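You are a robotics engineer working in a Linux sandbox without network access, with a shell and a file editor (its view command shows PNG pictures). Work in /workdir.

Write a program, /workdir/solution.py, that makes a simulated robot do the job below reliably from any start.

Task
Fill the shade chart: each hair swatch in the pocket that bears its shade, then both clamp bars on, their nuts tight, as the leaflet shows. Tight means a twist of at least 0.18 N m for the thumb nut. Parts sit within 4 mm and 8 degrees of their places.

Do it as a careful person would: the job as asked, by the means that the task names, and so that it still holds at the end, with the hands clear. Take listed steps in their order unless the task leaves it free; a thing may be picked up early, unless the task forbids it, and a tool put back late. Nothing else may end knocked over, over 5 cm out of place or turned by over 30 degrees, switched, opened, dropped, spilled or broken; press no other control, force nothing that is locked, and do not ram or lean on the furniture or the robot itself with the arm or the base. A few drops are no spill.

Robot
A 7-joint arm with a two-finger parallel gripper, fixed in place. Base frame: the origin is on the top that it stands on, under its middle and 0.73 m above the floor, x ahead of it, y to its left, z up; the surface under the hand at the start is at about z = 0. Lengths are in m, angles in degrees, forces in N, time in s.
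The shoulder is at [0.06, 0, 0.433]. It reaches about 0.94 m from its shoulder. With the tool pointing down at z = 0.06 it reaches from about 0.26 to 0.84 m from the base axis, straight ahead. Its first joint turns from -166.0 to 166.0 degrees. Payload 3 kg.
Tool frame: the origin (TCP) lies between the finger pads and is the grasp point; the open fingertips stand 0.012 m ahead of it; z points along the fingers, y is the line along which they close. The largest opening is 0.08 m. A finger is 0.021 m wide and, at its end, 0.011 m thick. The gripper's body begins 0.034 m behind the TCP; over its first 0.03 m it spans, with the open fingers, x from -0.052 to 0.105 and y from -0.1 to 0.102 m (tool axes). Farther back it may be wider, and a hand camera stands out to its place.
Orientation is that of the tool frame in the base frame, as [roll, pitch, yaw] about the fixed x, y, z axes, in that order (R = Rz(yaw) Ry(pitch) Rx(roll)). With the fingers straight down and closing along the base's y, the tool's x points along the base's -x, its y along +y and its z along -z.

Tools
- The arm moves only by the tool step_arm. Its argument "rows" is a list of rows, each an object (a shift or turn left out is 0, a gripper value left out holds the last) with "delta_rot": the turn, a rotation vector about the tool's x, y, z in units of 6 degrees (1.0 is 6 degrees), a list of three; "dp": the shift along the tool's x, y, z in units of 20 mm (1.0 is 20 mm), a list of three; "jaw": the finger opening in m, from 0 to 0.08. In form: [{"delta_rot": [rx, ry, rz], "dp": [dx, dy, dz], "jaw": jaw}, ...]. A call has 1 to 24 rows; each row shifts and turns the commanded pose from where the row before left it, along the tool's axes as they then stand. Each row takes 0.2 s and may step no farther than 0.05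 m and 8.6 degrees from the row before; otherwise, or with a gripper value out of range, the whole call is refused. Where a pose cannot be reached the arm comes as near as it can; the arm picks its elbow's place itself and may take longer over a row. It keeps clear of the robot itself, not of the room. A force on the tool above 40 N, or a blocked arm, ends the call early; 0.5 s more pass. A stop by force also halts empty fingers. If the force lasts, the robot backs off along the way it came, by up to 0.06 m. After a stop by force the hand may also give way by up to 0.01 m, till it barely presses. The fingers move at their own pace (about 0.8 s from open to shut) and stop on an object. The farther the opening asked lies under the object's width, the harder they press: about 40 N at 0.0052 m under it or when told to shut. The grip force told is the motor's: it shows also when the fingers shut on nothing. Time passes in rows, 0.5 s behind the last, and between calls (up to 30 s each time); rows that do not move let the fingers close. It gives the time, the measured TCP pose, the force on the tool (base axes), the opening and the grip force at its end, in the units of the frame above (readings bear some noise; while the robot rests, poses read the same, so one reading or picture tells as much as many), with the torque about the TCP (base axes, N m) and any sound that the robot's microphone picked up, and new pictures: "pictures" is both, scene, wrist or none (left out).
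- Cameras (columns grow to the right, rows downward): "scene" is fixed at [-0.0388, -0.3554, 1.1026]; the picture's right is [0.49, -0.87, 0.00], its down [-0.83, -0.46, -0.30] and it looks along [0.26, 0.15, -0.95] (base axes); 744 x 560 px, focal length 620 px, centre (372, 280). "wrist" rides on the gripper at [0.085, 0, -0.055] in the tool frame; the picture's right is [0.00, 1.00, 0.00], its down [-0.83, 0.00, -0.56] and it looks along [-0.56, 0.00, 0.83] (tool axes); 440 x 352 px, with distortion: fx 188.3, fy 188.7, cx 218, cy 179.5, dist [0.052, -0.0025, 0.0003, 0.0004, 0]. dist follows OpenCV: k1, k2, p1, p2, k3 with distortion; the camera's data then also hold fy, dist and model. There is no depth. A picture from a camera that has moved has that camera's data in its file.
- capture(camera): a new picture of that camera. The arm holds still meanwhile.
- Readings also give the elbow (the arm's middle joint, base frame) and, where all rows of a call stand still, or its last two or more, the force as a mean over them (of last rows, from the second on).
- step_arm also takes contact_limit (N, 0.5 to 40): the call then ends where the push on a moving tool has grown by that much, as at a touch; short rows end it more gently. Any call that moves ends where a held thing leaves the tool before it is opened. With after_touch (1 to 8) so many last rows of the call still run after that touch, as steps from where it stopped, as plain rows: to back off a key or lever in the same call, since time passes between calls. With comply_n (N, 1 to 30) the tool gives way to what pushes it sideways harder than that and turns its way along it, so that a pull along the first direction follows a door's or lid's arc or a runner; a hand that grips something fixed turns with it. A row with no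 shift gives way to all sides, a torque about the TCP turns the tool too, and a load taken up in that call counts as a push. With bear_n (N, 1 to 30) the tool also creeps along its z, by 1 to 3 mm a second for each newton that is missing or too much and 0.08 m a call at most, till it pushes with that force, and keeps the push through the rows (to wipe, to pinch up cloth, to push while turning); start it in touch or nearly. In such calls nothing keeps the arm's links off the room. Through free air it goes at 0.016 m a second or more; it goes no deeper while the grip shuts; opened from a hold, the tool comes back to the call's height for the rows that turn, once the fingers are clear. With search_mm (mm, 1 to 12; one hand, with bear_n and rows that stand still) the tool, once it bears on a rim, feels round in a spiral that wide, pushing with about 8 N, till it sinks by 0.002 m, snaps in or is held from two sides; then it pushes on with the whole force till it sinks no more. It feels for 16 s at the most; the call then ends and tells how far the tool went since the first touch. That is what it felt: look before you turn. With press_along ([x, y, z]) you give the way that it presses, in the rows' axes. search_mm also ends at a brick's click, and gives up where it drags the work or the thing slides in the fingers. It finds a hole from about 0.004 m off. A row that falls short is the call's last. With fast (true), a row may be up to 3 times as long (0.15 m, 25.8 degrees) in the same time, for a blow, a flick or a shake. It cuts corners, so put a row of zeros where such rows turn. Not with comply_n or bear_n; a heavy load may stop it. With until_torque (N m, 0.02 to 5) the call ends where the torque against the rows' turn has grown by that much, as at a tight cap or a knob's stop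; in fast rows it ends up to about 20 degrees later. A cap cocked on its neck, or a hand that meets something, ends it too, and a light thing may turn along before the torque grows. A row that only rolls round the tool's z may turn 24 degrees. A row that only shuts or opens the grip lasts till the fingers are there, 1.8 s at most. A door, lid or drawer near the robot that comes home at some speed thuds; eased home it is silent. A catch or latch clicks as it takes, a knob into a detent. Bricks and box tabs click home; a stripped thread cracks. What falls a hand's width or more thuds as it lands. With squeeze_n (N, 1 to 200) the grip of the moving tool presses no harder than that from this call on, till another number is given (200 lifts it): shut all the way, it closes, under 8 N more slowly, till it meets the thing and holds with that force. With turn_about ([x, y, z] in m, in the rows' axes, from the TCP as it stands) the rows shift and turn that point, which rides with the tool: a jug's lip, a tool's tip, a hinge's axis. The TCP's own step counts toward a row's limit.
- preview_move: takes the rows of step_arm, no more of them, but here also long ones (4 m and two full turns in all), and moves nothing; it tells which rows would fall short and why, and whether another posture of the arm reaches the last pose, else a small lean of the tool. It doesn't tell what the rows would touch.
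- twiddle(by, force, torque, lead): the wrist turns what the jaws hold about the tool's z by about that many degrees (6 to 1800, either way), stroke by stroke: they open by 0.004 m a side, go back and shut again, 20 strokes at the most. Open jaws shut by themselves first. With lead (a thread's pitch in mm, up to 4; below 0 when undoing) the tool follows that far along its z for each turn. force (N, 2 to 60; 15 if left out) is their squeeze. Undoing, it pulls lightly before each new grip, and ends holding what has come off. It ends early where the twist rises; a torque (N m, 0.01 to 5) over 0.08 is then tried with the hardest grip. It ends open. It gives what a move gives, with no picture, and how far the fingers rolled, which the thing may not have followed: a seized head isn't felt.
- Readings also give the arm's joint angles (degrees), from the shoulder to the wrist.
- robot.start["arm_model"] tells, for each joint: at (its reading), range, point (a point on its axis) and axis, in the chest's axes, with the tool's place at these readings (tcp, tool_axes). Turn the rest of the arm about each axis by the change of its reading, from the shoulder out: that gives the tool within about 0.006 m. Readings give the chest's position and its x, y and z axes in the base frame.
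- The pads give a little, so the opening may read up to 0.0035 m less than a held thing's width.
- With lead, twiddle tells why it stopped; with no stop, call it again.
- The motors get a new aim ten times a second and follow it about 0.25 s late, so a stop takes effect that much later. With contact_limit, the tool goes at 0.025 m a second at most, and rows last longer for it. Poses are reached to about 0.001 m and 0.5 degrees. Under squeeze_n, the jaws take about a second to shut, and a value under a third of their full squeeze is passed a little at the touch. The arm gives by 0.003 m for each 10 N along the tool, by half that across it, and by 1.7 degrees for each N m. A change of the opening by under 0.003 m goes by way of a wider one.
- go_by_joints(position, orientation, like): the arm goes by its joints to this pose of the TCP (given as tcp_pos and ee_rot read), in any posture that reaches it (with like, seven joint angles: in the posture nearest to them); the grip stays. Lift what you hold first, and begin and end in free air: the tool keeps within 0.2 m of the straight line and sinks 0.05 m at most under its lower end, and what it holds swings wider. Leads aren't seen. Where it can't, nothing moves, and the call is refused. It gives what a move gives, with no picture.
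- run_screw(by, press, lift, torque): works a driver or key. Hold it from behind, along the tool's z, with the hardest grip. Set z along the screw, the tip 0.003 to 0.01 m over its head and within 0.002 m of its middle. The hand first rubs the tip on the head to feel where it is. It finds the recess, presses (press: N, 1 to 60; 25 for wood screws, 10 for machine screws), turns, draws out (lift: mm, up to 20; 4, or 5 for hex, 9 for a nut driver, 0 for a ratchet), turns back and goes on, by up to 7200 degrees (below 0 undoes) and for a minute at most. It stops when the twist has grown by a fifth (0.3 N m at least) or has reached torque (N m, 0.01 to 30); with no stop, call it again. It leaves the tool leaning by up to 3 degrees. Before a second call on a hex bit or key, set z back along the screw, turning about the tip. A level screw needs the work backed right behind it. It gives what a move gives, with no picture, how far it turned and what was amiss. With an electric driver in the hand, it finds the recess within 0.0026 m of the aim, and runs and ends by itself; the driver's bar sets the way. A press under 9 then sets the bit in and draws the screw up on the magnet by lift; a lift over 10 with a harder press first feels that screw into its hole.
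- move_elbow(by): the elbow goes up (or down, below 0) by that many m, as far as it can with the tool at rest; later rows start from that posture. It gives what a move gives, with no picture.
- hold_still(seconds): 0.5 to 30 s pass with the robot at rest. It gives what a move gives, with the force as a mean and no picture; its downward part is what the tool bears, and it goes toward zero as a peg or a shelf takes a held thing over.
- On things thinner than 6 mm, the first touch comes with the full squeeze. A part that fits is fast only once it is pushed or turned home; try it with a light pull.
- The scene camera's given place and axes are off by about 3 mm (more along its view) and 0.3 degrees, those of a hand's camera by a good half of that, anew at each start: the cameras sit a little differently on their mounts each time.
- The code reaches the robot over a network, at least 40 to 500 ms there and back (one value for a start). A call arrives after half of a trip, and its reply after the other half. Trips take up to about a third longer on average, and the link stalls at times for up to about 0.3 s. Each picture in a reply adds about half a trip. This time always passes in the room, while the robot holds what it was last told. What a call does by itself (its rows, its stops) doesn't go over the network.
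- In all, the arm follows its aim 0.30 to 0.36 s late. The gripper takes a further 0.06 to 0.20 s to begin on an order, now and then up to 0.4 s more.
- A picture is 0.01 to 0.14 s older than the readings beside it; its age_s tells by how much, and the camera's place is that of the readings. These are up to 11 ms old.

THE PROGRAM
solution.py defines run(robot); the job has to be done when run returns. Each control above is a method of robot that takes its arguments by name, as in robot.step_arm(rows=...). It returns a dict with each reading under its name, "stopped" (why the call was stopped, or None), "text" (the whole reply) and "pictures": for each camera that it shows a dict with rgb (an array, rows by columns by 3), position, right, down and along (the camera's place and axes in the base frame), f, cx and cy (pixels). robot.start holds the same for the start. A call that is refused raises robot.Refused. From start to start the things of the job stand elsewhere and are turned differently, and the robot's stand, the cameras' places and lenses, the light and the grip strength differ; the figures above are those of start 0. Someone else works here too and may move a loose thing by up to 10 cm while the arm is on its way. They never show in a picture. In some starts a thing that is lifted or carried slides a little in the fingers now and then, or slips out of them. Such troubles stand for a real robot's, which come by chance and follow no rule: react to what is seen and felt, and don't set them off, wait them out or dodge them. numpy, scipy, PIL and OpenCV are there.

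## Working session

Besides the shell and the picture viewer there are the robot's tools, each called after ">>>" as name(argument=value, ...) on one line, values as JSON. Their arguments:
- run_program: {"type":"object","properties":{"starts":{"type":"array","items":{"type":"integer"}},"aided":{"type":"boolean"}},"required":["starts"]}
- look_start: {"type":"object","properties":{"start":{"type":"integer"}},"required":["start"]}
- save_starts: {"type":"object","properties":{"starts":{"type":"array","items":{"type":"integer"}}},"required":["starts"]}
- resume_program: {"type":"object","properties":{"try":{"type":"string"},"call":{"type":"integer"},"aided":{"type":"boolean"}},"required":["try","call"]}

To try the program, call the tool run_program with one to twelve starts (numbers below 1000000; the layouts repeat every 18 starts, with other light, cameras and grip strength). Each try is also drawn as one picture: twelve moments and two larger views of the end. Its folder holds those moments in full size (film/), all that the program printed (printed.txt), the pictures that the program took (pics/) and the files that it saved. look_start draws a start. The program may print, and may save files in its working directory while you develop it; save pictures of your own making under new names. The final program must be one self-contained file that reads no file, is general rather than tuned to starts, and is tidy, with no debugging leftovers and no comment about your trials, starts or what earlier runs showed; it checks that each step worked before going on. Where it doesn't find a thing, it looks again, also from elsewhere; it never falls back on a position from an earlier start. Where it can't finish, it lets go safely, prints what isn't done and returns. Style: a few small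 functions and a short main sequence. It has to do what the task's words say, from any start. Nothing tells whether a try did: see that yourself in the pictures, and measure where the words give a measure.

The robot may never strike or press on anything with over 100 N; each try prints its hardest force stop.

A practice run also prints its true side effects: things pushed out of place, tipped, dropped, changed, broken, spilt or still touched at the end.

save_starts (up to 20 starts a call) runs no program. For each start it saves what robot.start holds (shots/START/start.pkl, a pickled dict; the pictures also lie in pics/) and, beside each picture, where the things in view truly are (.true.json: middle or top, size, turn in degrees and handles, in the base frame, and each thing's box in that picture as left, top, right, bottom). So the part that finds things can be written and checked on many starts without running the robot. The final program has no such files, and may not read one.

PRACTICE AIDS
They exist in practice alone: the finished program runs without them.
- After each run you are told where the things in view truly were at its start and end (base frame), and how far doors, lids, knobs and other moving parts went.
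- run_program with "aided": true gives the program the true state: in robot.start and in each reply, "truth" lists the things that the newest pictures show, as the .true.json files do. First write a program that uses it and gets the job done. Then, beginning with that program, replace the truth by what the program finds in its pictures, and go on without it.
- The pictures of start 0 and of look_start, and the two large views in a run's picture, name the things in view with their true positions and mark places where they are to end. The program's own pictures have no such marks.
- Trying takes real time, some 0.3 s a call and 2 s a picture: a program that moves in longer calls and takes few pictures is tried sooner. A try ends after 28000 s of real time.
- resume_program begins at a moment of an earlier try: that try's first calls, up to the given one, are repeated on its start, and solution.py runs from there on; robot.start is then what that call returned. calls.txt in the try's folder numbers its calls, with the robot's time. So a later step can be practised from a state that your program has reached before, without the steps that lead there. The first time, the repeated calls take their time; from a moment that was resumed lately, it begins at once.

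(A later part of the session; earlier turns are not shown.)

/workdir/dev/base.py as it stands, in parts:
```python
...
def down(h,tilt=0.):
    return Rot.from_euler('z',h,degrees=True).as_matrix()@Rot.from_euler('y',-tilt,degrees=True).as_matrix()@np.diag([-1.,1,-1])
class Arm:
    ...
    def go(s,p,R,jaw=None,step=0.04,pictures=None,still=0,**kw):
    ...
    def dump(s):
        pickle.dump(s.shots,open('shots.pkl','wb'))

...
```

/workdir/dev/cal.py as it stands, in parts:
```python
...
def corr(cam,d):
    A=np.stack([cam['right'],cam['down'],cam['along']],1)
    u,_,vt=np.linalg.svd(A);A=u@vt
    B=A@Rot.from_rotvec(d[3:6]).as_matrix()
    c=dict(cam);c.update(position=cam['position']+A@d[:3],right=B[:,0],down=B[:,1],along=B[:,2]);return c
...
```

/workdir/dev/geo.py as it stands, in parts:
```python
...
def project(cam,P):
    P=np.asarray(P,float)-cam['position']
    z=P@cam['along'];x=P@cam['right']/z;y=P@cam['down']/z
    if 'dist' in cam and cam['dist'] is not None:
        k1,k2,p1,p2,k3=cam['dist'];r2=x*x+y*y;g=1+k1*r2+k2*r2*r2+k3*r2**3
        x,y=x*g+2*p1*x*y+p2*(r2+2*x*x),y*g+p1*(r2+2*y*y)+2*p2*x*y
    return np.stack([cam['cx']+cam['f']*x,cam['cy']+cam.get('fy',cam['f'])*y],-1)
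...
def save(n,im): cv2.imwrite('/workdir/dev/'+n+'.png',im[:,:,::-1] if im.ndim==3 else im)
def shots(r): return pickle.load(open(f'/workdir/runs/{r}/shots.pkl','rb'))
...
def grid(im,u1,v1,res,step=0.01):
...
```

```bash
cd /workdir; d=$(ls -d runs/* | tail -1); echo $d; cat $d/printed.txt | grep -v '^$' | cut -c1-900 | head -30
```

```text
runs/006_start0
fingers rolled: 0.0
strokes: 0
stopped: the jaws are shut, and hold nothing [0.3631, -0.1034, 0.0675] [-0.1, -0.4, -0.7] [-0.04, -0.02, 0.0] 0.0 20.9 156.8
[6.0, 31.8, -8.2, 149.0, 96.7, 4.6, -76.9] [179.7, -0.1, 159.3] {'stopped': 'the jaws are shut, and hold nothing', 'clock': 156.8, 'tcp_pos': [0.3631, -0.1034, 0.0675], 'ee_rot': [179.7, -0.1, 159.3], 'wrist_force': [-0.1, -0.4, -0.7], 'mean force': [0.19, 0.05, 0.11], 'ft_torque': [-0.04, -0.02, 0.0], 'finger_gap': 0.0, 'gripper_force': 20.9, 'joint angles': [6.0, 31.8, -8.2, 149.0, 96.7, 4.6, -76.9], 'elbow': [0.2946, 0.0129, 0.6603], 'chest position': [0.0001, -0.0, 0.4329], 'chest axes': [[1.0, 0.0, 0.0], [0.0, 1.0, 0.0], [0.0, 0.0, 1.0]], 'fingers rolled': 0.0, 'strokes': 0}
go [ 0.3631 -0.1034  0.1275] err [ 0.  -0.5 -2.6] [-0.  -0.   0.1] F [-0.5, 0.9, -0.8] gap 0.0 None t 158.2 q [ 14  18 -17 161  64   6 -47]
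go [ 0.36 -0.1   0.14] err [-0.5  0.   0.7] [-0.1 -0.2 -0.4] F [-1.0, -0.3, -0.1] gap 0.0 None t 162.0 q [  -2   11   -8  167   33    3 -123]
go [ 0.36 -0.1   0.14] err [-0.5  0.2  0.5] [-0.2 -0.2  0.1] F [0.5, 0.1, 0.3] gap 0.0 None t 165.4 q [ 18  13 -23 164  55   6 -49]
go [ 0.36 -0.2   0.13] err [-2.7 -1.6  2.4] [-0.3 -0.2 -0.2] F [0.0, -0.1, 0.8] gap 0.0 None t 166.9 q [  4  19 -26 157  53  10 -64]
go [ 0.36 -0.2   0.1 ] err [-1.2 -1.8  1.6] [-0.1 -0.2 -0.1] F [-0.1, -0.9, 0.5] gap 0.0 None t 168.1 q [ -3  26 -17 152  67   8 -75]
    [0.1 0.1 1.9] [-0.2 -0.2 -0.1]
    [0.2 1.4 1.7] [-0.2 -0.2 -0.1]
    [0.6 0.5 0.8] [-0.2 -0.2 -0.1]
    [-0.3 -0.2  0.6] [-0.2 -0.2 -0.1]
    [-0.3 -0.1  0.7] [-0.2 -0.2 -0.1]
    [0.6 0.5 0.5] [-0.2 -0.2 -0.1]
  still  [0.6 0.5 0.6]
  hold  [0.6 0.5 0.6]
go [ 0.3609 -0.1999  0.09  ] err [0.3 0.1 0.2] [-0.1 -0.2 -0.1] F [0.3, 0.2, -0.7] gap 0.0 None t 179.8 q [ -5  28 -14 150  70   7 -78]
  down  [ 1.2  0.2 -3.8]
go [ 0.27 -0.02  0.13] err [-1.1  0.4 -0.3] [-0.1 -0.4  0.2] F [0.0, 0.5, -0.5] gap 0.0 None t 182.3 q [ 59  12 -48 174  49  18 -29]
go [ 0.27 -0.02  0.1 ] err [-0.4  1.   0.7] [-0.  -0.3  0.1] F [0.0, -0.5, 0.7] gap 0.0 None t 183.5 q [ 46  21 -30 168  69  18 -44]
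    [0.2 0.1 0.6] [-0.  -0.3  0.1]
    [0.3 0.1 0.7] [-0.  -0.3 -0. ]
    [0.2 0.  0.6] [-0.  -0.3 -0. ]
    [-0.8 -0.5  1.6] [-0.  -0.3  0.1]
    [ 0.6 -0.8  1.5] [-0.  -0.3  0.1]
    [-0.1  0.1  1.3] [-0.  -0.3  0.1]
  still  [0.  0.2 1.3]
  hold  [-0.1  0.2  1.3]
go [ 0.2699 -0.0199  0.09  ] err [0.2 0.4 0.1] [-0.  -0.3  0.1] F [0.1, -0.4, -0.2] gap 0.0 None t 195.2 q [ 44  25 -27 166  74  18 -48]
```

```bash
cd /workdir/dev; cat > ov3.py <<'E'
from cal import *
SS=shots('005_start0')
d=np.r_[1.6582e-3,-0.0573e-3,0.6667e-3,np.radians([-0.1419,0.1101,-0.0324])]
ims=[]
for k in (21,22,23,24,25):
    c=corr(SS[k]['pictures']['wrist'],d);print(SS[k]['tcp_pos'],SS[k]['ee_rot'])
    # vertical plane through the stud, facing the camera
    p=np.array([0.3606,-0.1017,0]);r=c['right'];res=.0001
    Z,S=np.meshgrid(np.arange(.09,.02,-res),np.arange(-.02,.02,res),indexing='ij')
    uv=project(c,p+S[...,None]*r+Z[...,None]*[0,0,1]).astype(np.float32)
    im=cv2.remap(c['rgb'],uv[...,0],uv[...,1],cv2.INTER_CUBIC);im=(255*(im/255.)**.5).astype(np.uint8)
    ims.append(grid(im,.09,.02,res,.005))
save('o',np.hstack(ims))
E
python ov3.py
```

```text
[0.3599, -0.102, 0.0714] [179.9, 0.1, 169.7]
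[0.3604, -0.1015, 0.0682] [179.9, 0.1, 169.7]
[0.3597, -0.1027, 0.0662] [-179.6, 0.2, -10.3]
[0.3603, -0.1028, 0.0638] [-179.8, -0.5, -11.1]
[0.3597, -0.1025, 0.0618] [179.5, -0.4, -11.0]
```

View /workdir/dev/o.png

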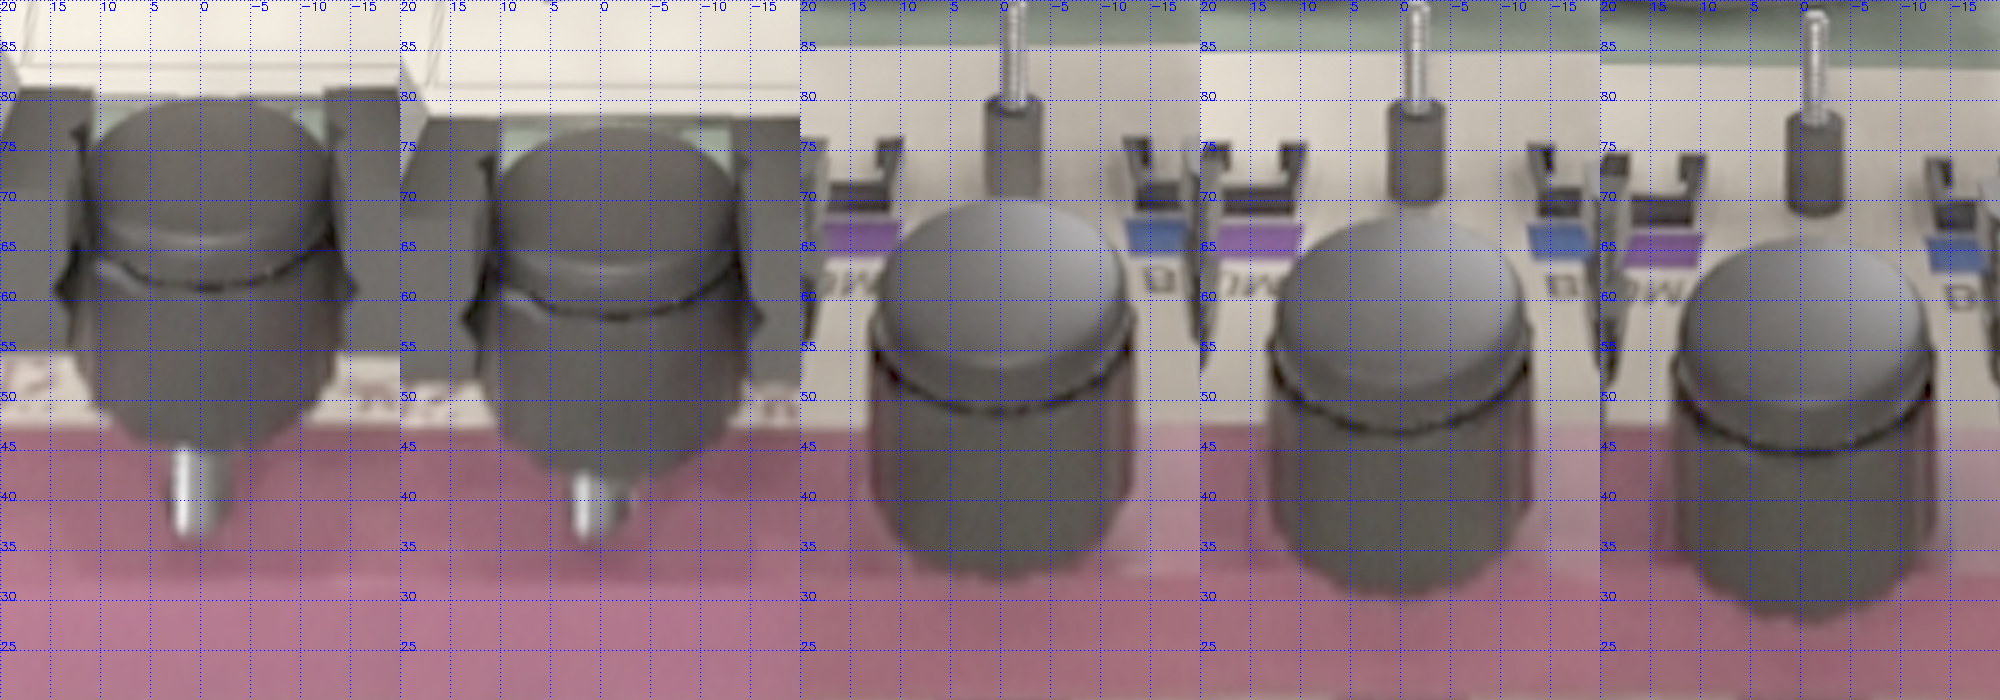

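```bash
cd /workdir; cat > dev/x1.py <<'E'
def run(robot):
    a=Arm(robot)
    def pol(az,r,z): return np.array([.06+r*np.cos(np.radians(az)),r*np.sin(np.radians(az)),z])
    try:
        az0=np.degrees(np.arctan2(a.p[1],a.p[0]-.06))
        a.go(pol(az0,.40,.31),down(0))
        a.go(pol(az0,.41,.29),down(az0,-15))
        order=[-80,-40,0,40,80]
        if az0>0: order=order[::-1]
        for az in order:
            if abs(az-az0)>45: a.go(pol((az+az0)/2,.41,.29),down((az+az0)/2,-15))
            a.go(pol(az,.41,.28),down(az,-15),pictures='wrist');az0=az
    finally:
        a.dump()
E
cat dev/base.py dev/x1.py > solution.py
```

```text
(no output)
```

>>> run_program(starts=[0,1,2,3,4,5,6,7,8], aided=true)

```text
start 0: the program ran to its end; ended at 19 s after 8 calls; force stops 0; side effects: none; picture: runs/007_start0/film.png
truly, at the start (base frame, m): black hair swatch middle [0.376, 0.142, 0.009], turned -85.0 degrees; brown hair swatch middle [0.427, -0.365, 0.009], turned -110.0 degrees; gold hair swatch middle [0.24, 0.251, 0.009], turned -122.0 degrees; cream hair swatch middle [0.117, -0.306, 0.009], turned -91.0 degrees; grey hair swatch middle [0.285, -0.54, 0.009], turned -79.0 degrees; orange hair swatch middle [0.4, 0.227, 0.009], turned -93.0 degrees; red hair swatch middle [0.064, -0.451, 0.009], turned -108.0 degrees; purple hair swatch middle [0.253, -0.359, 0.009], turned -81.0 degrees; blue hair swatch middle [0.437, 0.305, 0.009], turned -97.0 degrees; green hair swatch middle [0.2, -0.418, 0.009], turned -119.0 degrees; clamp bar middle [0.35, 0.107, 0.006], turned -3.0 degrees; clamp bar middle [0.279, -0.31, 0.006], turned -10.0 degrees; thumb nut middle [0.5, 0.17, 0.009], turned -96.0 degrees; thumb nut middle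 [0.353, -0.465, 0.009], turned -70.0 degrees; leaflet middle [0.593, -0.145, 0.133], turned -100.0 degrees
truly, at the end (base frame, m): brown hair swatch middle [0.427, -0.365, 0.009], turned -110.0 degrees; cream hair swatch middle [0.117, -0.306, 0.009], turned -91.0 degrees; grey hair swatch middle [0.285, -0.54, 0.009], turned -79.0 degrees; red hair swatch middle [0.064, -0.451, 0.009], turned -108.0 degrees; purple hair swatch middle [0.253, -0.359, 0.009], turned -81.0 degrees; green hair swatch middle [0.2, -0.418, 0.009], turned -119.0 degrees; clamp bar middle [0.279, -0.31, 0.006], turned -10.0 degrees; thumb nut middle [0.353, -0.465, 0.009], turned -70.0 degrees
go [0.4586 0.0333 0.31  ] err [ 0.4 -0.5  0.8] [ 0.  -0.1  0. ] F [-0.8, -0.7, 0.3] gap 0.0799 None t 1.3 q [  2 -14   3 154   1  40   4]
go [0.4686 0.0341 0.29  ] err [-0.2 -0.   2.1] [ 0.1 -0.1 -0. ] F [0.4, -0.1, -0.3] gap 0.0799 None t 2.7 q [  2  -3   2 142   0  56   0]
go [0.3628 0.2764 0.29  ] err [-0.7  2.4 -0.2] [0.1 0.  0.1] F [0.2, -0.3, -0.2] gap 0.0799 None t 5.2 q [ 22  -3  21 142   1  55   0]
go [0.1312 0.4038 0.28  ] err [0.1 1.3 1.7] [-0.  -0.1  0.1] F [-0.3, -0.1, -0.2] gap 0.0799 None t 7.7 q [ 40  -2  40 143   2  54  -1]
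go [0.3741 0.2635 0.28  ] err [ 0.9 -0.4 -0.1] [-0.   0.3  0.1] F [-0.1, 0.8, 0.0] gap 0.0799 None t 10.4 q [ 20  -1  20 142   0  54   0]
go [0.47 0.   0.28] err [ 3.1 -0.5 -0.7] [ 0.1 -0.3 -0.2] F [0.7, -0.6, 1.0] gap 0.0799 None t 13.2 q [  0  -1   0 142   0  53   0]
go [ 0.3741 -0.2635  0.28  ] err [ 0.4 -1.4  2. ] [-0.1 -0.2 -0.1] F [0.5, 0.6, 0.3] gap 0.0799 None t 16.0 q [-20  -2 -20 143  -1  54   0]
go [ 0.1312 -0.4038  0.28  ] err [-0.6  2.1  1.1] [ 0.1 -0.3  0.1] F [-0.3, 0.9, 0.4] gap 0.0799 None t 18.7 q [-40  -3 -40 143  -2  53   2]

start 1: the program ran to its end; ended at 19 s after 8 calls; force stops 0; side effects: none; picture: runs/007_start1/film.png
truly, at the start (base frame, m): black hair swatch middle [0.364, 0.127, 0.009], turned -112.0 degrees; brown hair swatch middle [0.339, -0.362, 0.009], turned -85.0 degrees; cream hair swatch middle [0.233, -0.333, 0.009], turned -123.0 degrees; grey hair swatch middle [0.332, -0.536, 0.009], turned -101.0 degrees; orange hair swatch middle [0.4, 0.227, 0.009], turned -93.0 degrees; red hair swatch middle [0.065, -0.453, 0.009], turned -104.0 degrees; pink hair swatch middle [0.243, 0.14, 0.009], turned -105.0 degrees; purple hair swatch middle [0.375, -0.464, 0.009], turned -111.0 degrees; blue hair swatch middle [0.528, 0.26, 0.009], turned -109.0 degrees; teal hair swatch middle [0.341, 0.34, 0.009], turned -120.0 degrees; green hair swatch middle [0.211, -0.46, 0.009], turned -64.0 degrees; clamp bar middle [0.356, 0.102, 0.006], turned -8.0 degrees; clamp bar middle [0.279, -0.31, 0.006], turned -10.0 degrees; thumb nut middle [0.479, 0.176, 0.009], turned -74.0 degrees; thumb nut middle [0.446, -0.427, 0.009], turned -112.0 degrees; leaflet middle [0.593, -0.145, 0.133], turned -100.0 degrees
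truly, at the end (base frame, m): black hair swatch middle [0.364, 0.127, 0.009], turned -112.0 degrees; brown hair swatch middle [0.339, -0.362, 0.009], turned -85.0 degrees; gold hair swatch middle [0.185, 0.27, 0.009], turned -109.0 degrees; cream hair swatch middle [0.233, -0.333, 0.009], turned -123.0 degrees; grey hair swatch middle [0.332, -0.536, 0.009], turned -101.0 degrees; orange hair swatch middle [0.4, 0.227, 0.009], turned -93.0 degrees; red hair swatch middle [0.065, -0.453, 0.009], turned -104.0 degrees; pink hair swatch middle [0.243, 0.14, 0.009], turned -105.0 degrees; purple hair swatch middle [0.375, -0.464, 0.009], turned -111.0 degrees; blue hair swatch middle [0.528, 0.26, 0.009], turned -109.0 degrees; teal hair swatch middle [0.341, 0.34, 0.009], turned -120.0 degrees; green hair swatch middle [0.211, -0.46, 0.009], turned -64.0 degrees; clamp bar middle [0.356, 0.102, 0.006], turned -8.0 degrees; clamp bar middle [0.279, -0.31, 0.006], turned -10.0 degrees; thumb nut middle [0.479, 0.176, 0.009], turned -74.0 degrees; thumb nut middle [0.446, -0.427, 0.009], turned -112.0 degrees
go [ 0.4545 -0.0663  0.31  ] err [-0.2  0.4 -0.2] [ 0.1 -0.1  0. ] F [-1.3, 0.7, -1.1] gap 0.0799 None t 1.1 q [ 20 -16 -31 154 -13  40   0]
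go [ 0.4643 -0.068   0.29  ] err [0.5 0.4 0.3] [ 0.2 -0.1  0.2] F [0.4, 0.2, -0.3] gap 0.0799 None t 2.7 q [ 22  -3 -32 142  -2  55   2]
go [ 0.3511 -0.2888  0.29  ] err [-1.1  0.6  0.2] [-0.3 -0.1 -0.1] F [-0.6, -0.1, -0.5] gap 0.0799 None t 5.0 q [  3  -4 -48 143  -4  55   3]
go [ 0.1312 -0.4038  0.28  ] err [-0.7  0.6  0.1] [ 0.  -0.1  0.3] F [-0.4, 0.1, -0.2] gap 0.0799 None t 7.4 q [-13  -4 -67 143  -5  54   4]
go [ 0.3741 -0.2635  0.28  ] err [ 0.4  0.7 -0.7] [ 0.  -0.1  0. ] F [0.4, 0.2, 0.7] gap 0.0799 None t 10.1 q [  5  -2 -45 143  -2  53   2]
go [0.47 0.   0.28] err [-0.5  0.1 -0.1] [-0.  -0.1 -0.2] F [-0.6, 0.1, 0.6] gap 0.0799 None t 13.0 q [ 23  -2 -24 143  -1  54   0]
go [0.3741 0.2635 0.28  ] err [ 1.   0.3 -0.5] [ 0.   0.1 -0. ] F [0.2, 0.9, 0.6] gap 0.0799 None t 15.8 q [ 42  -1  -2 143   0  54   0]
go [0.1312 0.4038 0.28  ] err [-0.7 -0.7 -0.2] [ 0.3 -0.1  0. ] F [-0.6, 0.6, 0.7] gap 0.0799 None t 18.5 q [ 60  -2  20 143   0  53   0]

start 2: the program ran to its end; ended at 19 s after 7 calls; force stops 0; side effects: none; picture: runs/007_start2/film.png
truly, at the start (base frame, m): black hair swatch middle [0.403, 0.076, 0.009], turned -104.0 degrees; brown hair swatch middle [0.321, -0.286, 0.009], turned -116.0 degrees; gold hair swatch middle [0.298, 0.25, 0.009], turned -102.0 degrees; cream hair swatch middle [0.116, -0.363, 0.009], turned -97.0 degrees; grey hair swatch middle [0.352, -0.5, 0.009], turned -79.0 degrees; orange hair swatch middle [0.395, 0.203, 0.009], turned -97.0 degrees; red hair swatch middle [0.141, -0.465, 0.009], turned -106.0 degrees; pink hair swatch middle [0.304, 0.184, 0.009], turned -136.0 degrees; purple hair swatch middle [0.265, -0.361, 0.009], turned -126.0 degrees; blue hair swatch middle [0.504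, 0.302, 0.009], turned -85.0 degrees; green hair swatch middle [0.177, -0.414, 0.009], turned -92.0 degrees; clamp bar middle [0.358, 0.119, 0.006], turned -10.0 degrees; clamp bar middle [0.279, -0.31, 0.006], turned -10.0 degrees; thumb nut middle [0.504, 0.186, 0.009], turned -104.0 degrees; thumb nut middle [0.429, -0.444, 0.009], turned -102.0 degrees; leaflet middle [0.593, -0.145, 0.133], turned -100.0 degrees
truly, at the end (base frame, m): black hair swatch middle [0.403, 0.076, 0.009], turned -104.0 degrees; brown hair swatch middle [0.321, -0.286, 0.009], turned -116.0 degrees; gold hair swatch middle [0.298, 0.25, 0.009], turned -102.0 degrees; cream hair swatch middle [0.116, -0.363, 0.009], turned -97.0 degrees; grey hair swatch middle [0.352, -0.5, 0.009], turned -79.0 degrees; orange hair swatch middle [0.395, 0.203, 0.009], turned -97.0 degrees; red hair swatch middle [0.141, -0.465, 0.009], turned -106.0 degrees; pink hair swatch middle [0.304, 0.184, 0.009], turned -136.0 degrees; purple hair swatch middle [0.265, -0.361, 0.009], turned -126.0 degrees; blue hair swatch middle [0.504, 0.302, 0.009], turned -85.0 degrees; teal hair swatch middle [0.16, 0.256, 0.009], turned -110.0 degrees; green hair swatch middle [0.177, -0.414, 0.009], turned -92.0 degrees; clamp bar middle [0.358, 0.119, 0.006], turned -10.0 degrees; clamp bar middle [0.279, -0.31, 0.006], turned -10.0 degrees; thumb nut middle [0.504, 0.186, 0.009], turned -104.0 degrees; thumb nut middle [0.429, -0.444, 0.009], turned -102.0 degrees
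go [ 0.3216 -0.3026  0.31  ] err [1.3 1.3 0.1] [0. 0. 0.] F [-0.3, 0.4, -0.4] gap 0.0801 None t 1.3 q [-48 -14  -1 154   0  40 -49]
go [ 0.3281 -0.3102  0.29  ] err [ 0.5 -0.1  0. ] [-0.   0.1  0.1] F [-0.4, -0.2, -0.4] gap 0.0801 None t 3.9 q [-51  -3   2 142   0  55   0]
go [ 0.1312 -0.4038  0.28  ] err [-0.6  0.4 -1. ] [-0.3 -0.   0.1] F [0.5, 0.5, 0.7] gap 0.0801 None t 6.2 q [-65  -2 -15 143   0  54   0]
go [ 0.3741 -0.2635  0.28  ] err [-1.4  0.3 -2.7] [-0.   0.1 -0.2] F [0.0, -0.1, -0.3] gap 0.0801 None t 9.3 q [-44  -1   3 143   0  53   0]
go [0.47 0.   0.28] err [ 0.2 -1.8 -1.1] [-0.   0.1  0.1] F [0.1, 0.5, 0.1] gap 0.0801 None t 12.3 q [-22  -1  22 143   1  54  -1]
go [0.3741 0.2635 0.28  ] err [ 1.6  1.6 -0.9] [-0.1 -0.2 -0. ] F [0.4, 0.1, -0.6] gap 0.0801 None t 15.4 q [ -6  -2  46 143   2  53  -1]
go [0.1312 0.4038 0.28  ] err [-0.3 -2.3  0.2] [ 0.2 -0.  -0. ] F [-0.5, 0.6, 0.4] gap 0.0801 None t 18.4 q [ 13  -5  67 143   5  54  -4]

start 3: the program ran to its end; ended at 16 s after 8 calls; force stops 0; side effects: none; picture: runs/007_start3/film.png
truly, at the start (base frame, m): black hair swatch middle [0.452, 0.093, 0.009], turned -98.0 degrees; brown hair swatch middle [0.386, -0.397, 0.009], turned -84.0 degrees; cream hair swatch middle [0.088, -0.269, 0.009], turned -70.0 degrees; grey hair swatch middle [0.253, -0.521, 0.009], turned -65.0 degrees; orange hair swatch middle [0.47, 0.225, 0.009], turned -109.0 degrees; red hair swatch middle [0.086, -0.425, 0.009], turned -87.0 degrees; purple hair swatch middle [0.194, -0.33, 0.009], turned -137.0 degrees; blue hair swatch middle [0.431, 0.333, 0.009], turned -87.0 degrees; green hair swatch middle [0.189, -0.42, 0.009], turned -98.0 degrees; clamp bar middle [0.263, 0.125, 0.006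], turned -1.0 degrees; clamp bar middle [0.279, -0.31, 0.006], turned -10.0 degrees; thumb nut middle [0.495, 0.147, 0.009], turned -71.0 degrees; thumb nut middle [0.483, -0.413, 0.009], turned -112.0 degrees; leaflet middle [0.593, -0.145, 0.133], turned -100.0 degrees
truly, at the end (base frame, m): black hair swatch middle [0.452, 0.093, 0.009], turned -98.0 degrees; brown hair swatch middle [0.386, -0.397, 0.009], turned -84.0 degrees; cream hair swatch middle [0.088, -0.269, 0.009], turned -70.0 degrees; grey hair swatch middle [0.253, -0.521, 0.009], turned -65.0 degrees; orange hair swatch middle [0.47, 0.225, 0.009], turned -109.0 degrees; red hair swatch middle [0.086, -0.425, 0.009], turned -87.0 degrees; purple hair swatch middle [0.194, -0.33, 0.009], turned -137.0 degrees; blue hair swatch middle [0.431, 0.333, 0.009], turned -87.0 degrees; green hair swatch middle [0.189, -0.42, 0.009], turned -98.0 degrees; clamp bar middle [0.263, 0.125, 0.006], turned -1.0 degrees; clamp bar middle [0.279, -0.31, 0.006], turned -10.0 degrees; thumb nut middle [0.495, 0.147, 0.009], turned -71.0 degrees; thumb nut middle [0.483, -0.413, 0.009], turned -112.0 degrees
go [0.4478 0.098  0.31  ] err [-0.   1.2 -1.1] [-0.  0. -0.] F [0.0, 0.2, 1.0] gap 0.0799 None t 1.0 q [ 12 -14   2 154   1  40  14]
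go [0.4575 0.1005 0.29  ] err [-0.1  0.7 -0.9] [-0.1  0.  -0.1] F [0.4, 0.1, 0.5] gap 0.0799 None t 2.4 q [ 14  -3   1 142   0  55   0]
go [0.3391 0.3003 0.29  ] err [1.1 0.8 1.6] [-0.1  0.1  0.2] F [-0.6, 0.3, -0.5] gap 0.0799 None t 4.5 q [ 30  -3  18 142   1  56  -1]
go [0.1312 0.4038 0.28  ] err [ 0.2  1.1 -1.3] [ 0.3  0.1 -0.1] F [0.8, -0.3, -0.3] gap 0.0799 None t 6.4 q [ 46  -1  34 143   0  54   0]
go [0.3741 0.2635 0.28  ] err [-1.4  0.6 -0.7] [0.1 0.2 0.1] F [-0.2, 0.7, -0.1] gap 0.0799 None t 8.8 q [ 25  -2  15 143   0  54   0]
go [0.47 0.   0.28] err [ 0.   0.5 -0.4] [-0.   0.2  0.1] F [0.0, 0.9, 0.4] gap 0.0799 None t 11.3 q [  5  -1  -5 143   0  54   0]
go [ 0.3741 -0.2635  0.28  ] err [ 0.4 -1.3  0.7] [ 0.1 -0.  -0.1] F [0.3, 0.3, 0.0] gap 0.0799 None t 13.7 q [-16  -2 -24 143  -1  54   1]
go [ 0.1312 -0.4038  0.28  ] err [ 0.2 -0.5  1.3] [-0.  -0.3  0.1] F [0.0, 0.4, -0.2] gap 0.0799 None t 16.1 q [-36  -2 -44 143  -2  54   2]

start 4: the program ran to its end; ended at 18 s after 8 calls; force stops 0; side effects: none; picture: runs/007_start4/film.png
truly, at the start (base frame, m): black hair swatch middle [0.432, 0.143, 0.009], turned -117.0 degrees; brown hair swatch middle [0.328, -0.355, 0.009], turned -77.0 degrees; cream hair swatch middle [0.128, -0.262, 0.009], turned -83.0 degrees; grey hair swatch middle [0.331, -0.538, 0.009], turned -69.0 degrees; orange hair swatch middle [0.489, 0.168, 0.009], turned -118.0 degrees; red hair swatch middle [0.235, -0.508, 0.009], turned -93.0 degrees; pink hair swatch middle [0.308, 0.149, 0.009], turned -100.0 degrees; purple hair swatch middle [0.287, -0.446, 0.009], turned -101.0 degrees; blue hair swatch middle [0.409, 0.248, 0.009], turned -134.0 degrees; green hair swatch middle [0.17, -0.411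, 0.009], turned -57.0 degrees; clamp bar middle [0.307, 0.111, 0.006], turned -18.0 degrees; clamp bar middle [0.28, -0.31, 0.006], turned -10.0 degrees; thumb nut middle [0.484, 0.096, 0.009], turned -139.0 degrees; thumb nut middle [0.423, -0.403, 0.009], turned -113.0 degrees; leaflet middle [0.593, -0.145, 0.133], turned -100.0 degrees
truly, at the end (base frame, m): black hair swatch middle [0.432, 0.143, 0.009], turned -117.0 degrees; brown hair swatch middle [0.328, -0.355, 0.009], turned -77.0 degrees; gold hair swatch middle [0.179, 0.251, 0.009], turned -91.0 degrees; cream hair swatch middle [0.128, -0.262, 0.009], turned -83.0 degrees; grey hair swatch middle [0.331, -0.538, 0.009], turned -69.0 degrees; orange hair swatch middle [0.489, 0.168, 0.009], turned -118.0 degrees; red hair swatch middle [0.235, -0.508, 0.009], turned -93.0 degrees; pink hair swatch middle [0.308, 0.149, 0.009], turned -100.0 degrees; purple hair swatch middle [0.287, -0.446, 0.009], turned -101.0 degrees; blue hair swatch middle [0.409, 0.248, 0.009], turned -134.0 degrees; teal hair swatch middle [0.305, 0.342, 0.009], turned -102.0 degrees; green hair swatch middle [0.17, -0.411, 0.009], turned -57.0 degrees; clamp bar middle [0.307, 0.111, 0.006], turned -18.0 degrees; clamp bar middle [0.28, -0.31, 0.006], turned -10.0 degrees; thumb nut middle [0.484, 0.096, 0.009], turned -139.0 degrees; thumb nut middle [0.423, -0.403, 0.009], turned -113.0 degrees
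go [ 0.4571 -0.0479  0.31  ] err [0.6 0.6 0. ] [ 0.  -0.1  0. ] F [-0.8, -0.3, 0.7] gap 0.08 None t 1.2 q [ 25 -16 -33 154 -14  41   3]
go [ 0.4671 -0.0491  0.29  ] err [-0.4  0.6 -0.1] [-0.2 -0.2 -0.2] F [0.3, -0.8, 0.5] gap 0.08 None t 2.7 q [ 28  -4 -35 143  -2  55   2]
go [ 0.3577 -0.2819  0.29  ] err [-0.6 -0.9  0.9] [-0.2  0.2 -0.1] F [-0.1, -0.7, 0.3] gap 0.08 None t 4.9 q [  7  -4 -51 142  -4  56   3]
go [ 0.1312 -0.4038  0.28  ] err [-0.7  0.5  1.2] [-0.3  0.1  0.1] F [0.9, 0.2, -0.2] gap 0.08 None t 7.2 q [ -9  -5 -71 143  -6  54   4]
go [ 0.3741 -0.2635  0.28  ] err [ 0.  -0.3 -0.1] [-0.1  0.3 -0.1] F [0.3, 0.8, -0.6] gap 0.08 None t 9.8 q [ 11  -2 -52 143  -2  54   1]
go [0.47 0.   0.28] err [-0.5  0.5  0.5] [0.3 0.1 0.1] F [0.4, 0.5, -0.1] gap 0.08 None t 12.5 q [ 29  -2 -29 143  -1  54   1]
go [0.3741 0.2635 0.28  ] err [0.7 1.  0.2] [ 0.1 -0.  -0. ] F [0.2, -0.2, -0.1] gap 0.08 None t 15.0 q [ 47  -1  -7 143   0  54   0]
go [0.1312 0.4038 0.28  ] err [-0.7  0.1  0.6] [ 0.  -0.2 -0. ] F [0.3, 0.8, -1.2] gap 0.08 None t 17.6 q [ 65  -2  15 143   0  54   0]

start 5: the program ran to its end; ended at 18 s after 8 calls; force stops 0; side effects: none; picture: runs/007_start5/film.png
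truly, at the start (base frame, m): black hair swatch middle [0.43, 0.132, 0.009], turned -114.0 degrees; brown hair swatch middle [0.326, -0.375, 0.009], turned -104.0 degrees; gold hair swatch middle [0.252, 0.259, 0.009], turned -110.0 degrees; cream hair swatch middle [0.158, -0.325, 0.009], turned -91.0 degrees; grey hair swatch middle [0.282, -0.512, 0.009], turned -128.0 degrees; orange hair swatch middle [0.391, 0.228, 0.009], turned -99.0 degrees; red hair swatch middle [0.049, -0.448, 0.009], turned -90.0 degrees; pink hair swatch middle [0.306, 0.159, 0.009], turned -114.0 degrees; purple hair swatch middle [0.377, -0.468, 0.009], turned -122.0 degrees; blue hair swatch middle [0.481, 0.255, 0.009], turned -102.0 degrees; green hair swatch middle [0.191, -0.432, 0.009], turned -111.0 degrees; clamp bar middle [0.358, 0.119, 0.006], turned -10.0 degrees; clamp bar middle [0.279, -0.31, 0.006], turned -10.0 degrees; thumb nut middle [0.534, 0.142, 0.009], turned -100.0 degrees; thumb nut middle [0.438, -0.435, 0.009], turned -112.0 degrees; leaflet middle [0.593, -0.145, 0.133], turned -100.0 degrees
truly, at the end (base frame, m): black hair swatch middle [0.43, 0.132, 0.009], turned -114.0 degrees; brown hair swatch middle [0.326, -0.375, 0.009], turned -104.0 degrees; gold hair swatch middle [0.252, 0.259, 0.009], turned -110.0 degrees; cream hair swatch middle [0.158, -0.325, 0.009], turned -91.0 degrees; grey hair swatch middle [0.282, -0.512, 0.009], turned -128.0 degrees; orange hair swatch middle [0.391, 0.228, 0.009], turned -99.0 degrees; red hair swatch middle [0.049, -0.448, 0.009], turned -90.0 degrees; pink hair swatch middle [0.306, 0.159, 0.009], turned -114.0 degrees; purple hair swatch middle [0.377, -0.468, 0.009], turned -122.0 degrees; blue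 hair swatch middle [0.481, 0.255, 0.009], turned -102.0 degrees; teal hair swatch middle [0.187, 0.332, 0.009], turned -88.0 degrees; green hair swatch middle [0.191, -0.432, 0.009], turned -111.0 degrees; clamp bar middle [0.358, 0.119, 0.006], turned -10.0 degrees; clamp bar middle [0.279, -0.31, 0.006], turned -10.0 degrees; thumb nut middle [0.534, 0.142, 0.009], turned -100.0 degrees; thumb nut middle [0.438, -0.435, 0.009], turned -112.0 degrees
go [ 0.4571 -0.0483  0.31  ] err [-0.3  0.5 -1.4] [-0.  -0.2  0. ] F [-0.4, 0.4, -0.4] gap 0.0803 None t 1.4 q [-42 -17  37 154  16  41 -19]
go [ 0.467  -0.0495  0.29  ] err [ 0.1 -0.1 -0.3] [ 0.1 -0.2  0.2] F [0.2, -0.4, -0.2] gap 0.0803 None t 2.8 q [-48  -4  41 143   3  55  -2]
go [ 0.3576 -0.2821  0.29  ] err [-1.6 -1.2  0. ] [-0.2  0.1 -0.1] F [0.1, 0.3, 0.9] gap 0.0803 None t 5.1 q [-64  -3  20 142   1  55  -1]
go [ 0.1312 -0.4038  0.28  ] err [ 0.2 -0.  -0.2] [-0.2  0.1  0.2] F [1.1, 1.7, -0.3] gap 0.0803 None t 7.3 q [-79  -2  -1 143   0  54   0]
go [ 0.3741 -0.2635  0.28  ] err [-0.5 -0.3  0. ] [-0.   0.1 -0.2] F [-0.2, -0.7, 0.0] gap 0.0803 None t 9.8 q [-56  -2  16 143   1  54  -1]
go [0.47 0.   0.28] err [-0.3 -0.3  0.7] [-0.1  0.2 -0.1] F [-0.5, -0.5, 0.6] gap 0.0803 None t 12.3 q [-34  -2  34 143   1  54  -1]
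go [0.3741 0.2635 0.28  ] err [0.3 1.  1.2] [-0.  -0.2 -0. ] F [-0.9, -0.7, -0.5] gap 0.0803 None t 15.1 q [-17  -3  57 143   3  54  -2]
go [0.1312 0.4038 0.28  ] err [-1.2  0.1  1.3] [ 0.2 -0.2  0.1] F [0.3, 0.0, 0.6] gap 0.0803 None t 17.6 q [  2  -8  78 143  10  54  -7]

start 6: the program ran to its end; ended at 17 s after 8 calls; force stops 0; side effects: none; picture: runs/007_start6/film.png
truly, at the start (base frame, m): black hair swatch middle [0.48, 0.224, 0.009], turned -125.0 degrees; brown hair swatch middle [0.292, -0.278, 0.009], turned -126.0 degrees; gold hair swatch middle [0.201, 0.29, 0.009], turned -75.0 degrees; cream hair swatch middle [0.151, -0.249, 0.009], turned -133.0 degrees; grey hair swatch middle [0.407, -0.438, 0.009], turned -102.0 degrees; orange hair swatch middle [0.397, 0.269, 0.009], turned -89.0 degrees; red hair swatch middle [0.2, -0.446, 0.009], turned -133.0 degrees; pink hair swatch middle [0.282, 0.258, 0.009], turned -86.0 degrees; purple hair swatch middle [0.259, -0.394, 0.009], turned -87.0 degrees; blue hair swatch middle [0.486, 0.304, 0.009], turned -117.0 degrees; teal hair swatch middle [0.155, 0.369, 0.009], turned -98.0 degrees; clamp bar middle [0.349, 0.181, 0.006], turned -2.0 degrees; clamp bar middle [0.28, -0.239, 0.006], turned -10.0 degrees; thumb nut middle [0.554, 0.259, 0.009], turned -77.0 degrees; thumb nut middle [0.371, -0.347, 0.009], turned -67.0 degrees; leaflet middle [0.593, -0.075, 0.133], turned -100.0 degrees
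truly, at the end (base frame, m): black hair swatch middle [0.48, 0.224, 0.009], turned -125.0 degrees; brown hair swatch middle [0.292, -0.278, 0.009], turned -126.0 degrees; gold hair swatch middle [0.201, 0.29, 0.009], turned -75.0 degrees; cream hair swatch middle [0.151, -0.249, 0.009], turned -133.0 degrees; grey hair swatch middle [0.407, -0.438, 0.009], turned -102.0 degrees; orange hair swatch middle [0.397, 0.269, 0.009], turned -89.0 degrees; red hair swatch middle [0.2, -0.446, 0.009], turned -133.0 degrees; pink hair swatch middle [0.282, 0.258, 0.009], turned -86.0 degrees; purple hair swatch middle [0.259, -0.394, 0.009], turned -87.0 degrees; blue hair swatch middle [0.486, 0.304, 0.009], turned -117.0 degrees; teal hair swatch middle [0.155, 0.369, 0.009], turned -98.0 degrees; green hair swatch middle [0.034, -0.305, 0.009], turned -57.0 degrees; clamp bar middle [0.349, 0.181, 0.006], turned -2.0 degrees; clamp bar middle [0.28, -0.239, 0.006], turned -10.0 degrees; thumb nut middle [0.554, 0.259, 0.009], turned -77.0 degrees; thumb nut middle [0.371, -0.347, 0.009], turned -67.0 degrees
go [0.4513 0.083  0.31  ] err [ 2.   1.1 -0.5] [-0.  -0.1 -0. ] F [-0.3, 0.4, 0.7] gap 0.08 None t 1.2 q [ 10 -14   2 154   1  40  12]
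go [0.4611 0.0851 0.29  ] err [0.7 0.4 0.1] [ 0. -0. -0.] F [-0.1, -0.1, 0.1] gap 0.08 None t 2.6 q [ 11  -3   1 142   0  55   0]
go [0.3449 0.2949 0.29  ] err [-0.8  0.2 -0.7] [ 0.1  0.2 -0. ] F [-0.5, 0.1, 0.2] gap 0.08 None t 4.6 q [ 28  -3  18 142   1  55  -1]

go [0.1312 0.4038 0.28  ] err [-0.5  3.2  3. ] [0.2 0.1 0.2] F [-0.3, 1.1, 0.1] gap 0.08 None t 6.8 q [ 45  -2  36 142   1  54   0]

go [0.3741 0.2635 0.28  ] err [ 0.2 -1.9 -4.3] [-0.3  0.2 -0.2] F [-0.2, -0.7, -1.0] gap 0.08 None t 9.2 q [ 24  -1  16 143   1  53  -1]
go [0.47 0.   0.28] err [-0.4  1.7 -1.7] [-0.1 -0.2 -0.2] F [-0.3, 0.7, -0.2] gap 0.08 None t 11.6 q [  4  -1  -4 143   0  53   0]
go [ 0.3741 -0.2635  0.28  ] err [ 2.  -2.6 -0.5] [-0.2 -0.3 -0. ] F [0.2, 0.0, 0.8] gap 0.08 None t 14.1 q [-17  -1 -23 142   0  53   0]
go [ 0.1312 -0.4038  0.28  ] err [ 3.3 -1.4  0.8] [-0.   0.  -0.3] F [-1.0, 0.3, -0.3] gap 0.08 None t 16.5 q [-37  -2 -43 142  -1  54   1]

start 7: the program ran to its end; ended at 17 s after 8 calls; force stops 0; side effects: none; picture: runs/007_start7/film.png
truly, at the start (base frame, m): black hair swatch middle [0.39, 0.161, 0.009], turned -83.0 degrees; brown hair swatch middle [0.32, -0.359, 0.009], turned -106.0 degrees; cream hair swatch middle [0.144, -0.244, 0.009], turned -104.0 degrees; grey hair swatch middle [0.264, -0.536, 0.009], turned -83.0 degrees; orange hair swatch middle [0.456, 0.241, 0.009], turned -119.0 degrees; red hair swatch middle [0.113, -0.463, 0.009], turned -122.0 degrees; pink hair swatch middle [0.219, 0.189, 0.009], turned -118.0 degrees; purple hair swatch middle [0.282, -0.42, 0.009], turned -120.0 degrees; blue hair swatch middle [0.423, 0.327, 0.009], turned -72.0 degrees; teal hair swatch middle [0.237, 0.303, 0.009], turned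 -127.0 degrees; green hair swatch middle [0.089, -0.365, 0.009], turned -58.0 degrees; clamp bar middle [0.351, 0.107, 0.006], turned -7.0 degrees; clamp bar middle [0.279, -0.31, 0.006], turned -10.0 degrees; thumb nut middle [0.521, 0.144, 0.009], turned -96.0 degrees; thumb nut middle [0.388, -0.454, 0.009], turned -135.0 degrees
truly, at the end (base frame, m): black hair swatch middle [0.39, 0.161, 0.009], turned -83.0 degrees; brown hair swatch middle [0.32, -0.359, 0.009], turned -106.0 degrees; cream hair swatch middle [0.144, -0.244, 0.009], turned -104.0 degrees; grey hair swatch middle [0.264, -0.536, 0.009], turned -83.0 degrees; orange hair swatch middle [0.456, 0.241, 0.009], turned -119.0 degrees; red hair swatch middle [0.113, -0.463, 0.009], turned -122.0 degrees; purple hair swatch middle [0.282, -0.42, 0.009], turned -120.0 degrees; green hair swatch middle [0.089, -0.365, 0.009], turned -58.0 degrees; clamp bar middle [0.351, 0.107, 0.006], turned -7.0 degrees; clamp bar middle [0.279, -0.31, 0.006], turned -10.0 degrees; thumb nut middle [0.521, 0.144, 0.009], turned -96.0 degrees; thumb nut middle [0.388, -0.454, 0.009], turned -135.0 degrees
go [0.4029 0.2059 0.31  ] err [ 1.2  0.1 -0.1] [-0.1 -0.1 -0. ] F [-0.5, -0.4, -0.1] gap 0.0799 None t 1.2 q [ 28 -14   3 154   1  40  30]
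go [0.4115 0.2111 0.29  ] err [1.1 0.3 0.5] [-0.1  0.  -0.2] F [0.0, 0.0, 0.4] gap 0.0799 None t 3.0 q [ 30  -3   1 142   0  55   0]
go [0.2923 0.3379 0.29  ] err [0.3 0.3 0.7] [ 0. -0. -0.] F [0.8, -0.1, -0.7] gap 0.0799 None t 4.8 q [ 42  -3  14 142   1  55  -1]
go [0.1312 0.4038 0.28  ] err [ 0.3 -0.4  0.3] [ 0.3  0.  -0. ] F [-0.1, -0.3, 0.1] gap 0.0799 None t 6.6 q [ 53  -2  27 143   1  54   0]
go [0.3741 0.2635 0.28  ] err [ 1.6 -0.7  0.7] [-0.4  0.2  0.2] F [-0.1, -0.3, -0.6] gap 0.0799 None t 9.1 q [ 32  -1   8 142   0  54   0]
go [0.47 0.   0.28] err [-0.8 -0.5  0.6] [-0.1  0.  -0.2] F [0.5, -0.6, 0.7] gap 0.0799 None t 11.6 q [ 11  -2 -11 143   0  54   0]
go [ 0.3741 -0.2635  0.28  ] err [-1.  -1.   1.7] [-0.2 -0.   0. ] F [-0.3, 0.2, -0.2] gap 0.0799 None t 14.1 q [-10  -2 -30 143  -1  54   1]
go [ 0.1312 -0.4038  0.28  ] err [-1.2  1.7  2.2] [-0.3 -0.1  0.2] F [0.0, -0.3, 0.4] gap 0.0799 None t 16.5 q [-26  -4 -54 143  -3  54   3]

start 8: the program ran to its end; ended at 19 s after 7 calls; force stops 0; side effects: none; picture: runs/007_start8/film.png
truly, at the start (base frame, m): black hair swatch middle [0.455, 0.203, 0.009], turned -84.0 degrees; brown hair swatch middle [0.3, -0.291, 0.009], turned -119.0 degrees; cream hair swatch middle [0.174, -0.271, 0.009], turned -77.0 degrees; grey hair swatch middle [0.436, -0.424, 0.009], turned -122.0 degrees; orange hair swatch middle [0.376, 0.288, 0.009], turned -87.0 degrees; red hair swatch middle [0.259, -0.46, 0.009], turned -81.0 degrees; pink hair swatch middle [0.258, 0.256, 0.009], turned -126.0 degrees; purple hair swatch middle [0.319, -0.211, 0.009], turned -110.0 degrees; blue hair swatch middle [0.471, 0.382, 0.009], turned -98.0 degrees; teal hair swatch middle [0.273, 0.415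, 0.009], turned -106.0 degrees; green hair swatch middle [0.119, -0.347, 0.009], turned -74.0 degrees; clamp bar middle [0.358, 0.19, 0.006], turned -10.0 degrees; clamp bar middle [0.28, -0.239, 0.006], turned -10.0 degrees; thumb nut middle [0.55, 0.238, 0.009], turned -87.0 degrees; thumb nut middle [0.484, -0.348, 0.009], turned -111.0 degrees; leaflet middle [0.589, -0.072, 0.133], turned -100.0 degrees
truly, at the end (base frame, m): black hair swatch middle [0.455, 0.203, 0.009], turned -84.0 degrees; brown hair swatch middle [0.3, -0.291, 0.009], turned -119.0 degrees; gold hair swatch middle [0.133, 0.296, 0.009], turned -108.0 degrees; cream hair swatch middle [0.174, -0.271, 0.009], turned -77.0 degrees; grey hair swatch middle [0.436, -0.424, 0.009], turned -122.0 degrees; orange hair swatch middle [0.376, 0.288, 0.009], turned -87.0 degrees; red hair swatch middle [0.259, -0.46, 0.009], turned -81.0 degrees; pink hair swatch middle [0.258, 0.256, 0.009], turned -126.0 degrees; purple hair swatch middle [0.319, -0.211, 0.009], turned -110.0 degrees; blue hair swatch middle [0.471, 0.382, 0.009], turned -98.0 degrees; teal hair swatch middle [0.273, 0.415, 0.009], turned -106.0 degrees; green hair swatch middle [0.119, -0.347, 0.009], turned -74.0 degrees; clamp bar middle [0.358, 0.19, 0.006], turned -10.0 degrees; clamp bar middle [0.28, -0.239, 0.006], turned -10.0 degrees; thumb nut middle [0.55, 0.238, 0.009], turned -87.0 degrees; thumb nut middle [0.484, -0.348, 0.009], turned -111.0 degrees
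go [ 0.3421 -0.2836  0.31  ] err [0.9 1.  1.5] [ 0.1 -0.1  0.1] F [-0.2, -0.3, 0.5] gap 0.08 None t 1.2 q [-44 -14  -2 154   0  40 -44]
go [ 0.3491 -0.2907  0.29  ] err [0.3 0.8 0.4] [ 0.2 -0.2  0.1] F [-0.3, -0.3, -0.5] gap 0.08 None t 3.4 q [-47  -3   2 143   0  55   0]
go [ 0.1312 -0.4038  0.28  ] err [-0.1 -0.3 -2. ] [-0. -0.  0.] F [0.5, -0.5, 0.3] gap 0.08 None t 5.7 q [-63  -1 -17 143   0  53   0]
go [ 0.3741 -0.2635  0.28  ] err [ 1.3 -3.1  0. ] [0.1 0.2 0.1] F [-0.5, -0.2, 0.3] gap 0.08 None t 8.6 q [-41  -1   1 142   0  54   0]

go [0.47 0.   0.28] err [ 1.3 -3.7  1.2] [-0.  -0.   0.1] F [-0.1, 0.1, 0.9] gap 0.08 None t 12.3 q [-20  -2  19 142   0  54  -1]
go [0.3741 0.2635 0.28  ] err [-0.3  2.3 -0.2] [ 0.   0.1 -0.1] F [-0.2, 0.7, 0.7] gap 0.08 None t 15.0 q [ -4  -2  45 142   2  54  -1]
go [0.1312 0.4038 0.28  ] err [2.3 2.3 0. ] [-0.  -0.3 -0. ] F [0.3, 0.5, -0.6] gap 0.08 None t 18.6 q [ 17  -3  63 142   3  54  -2]
```

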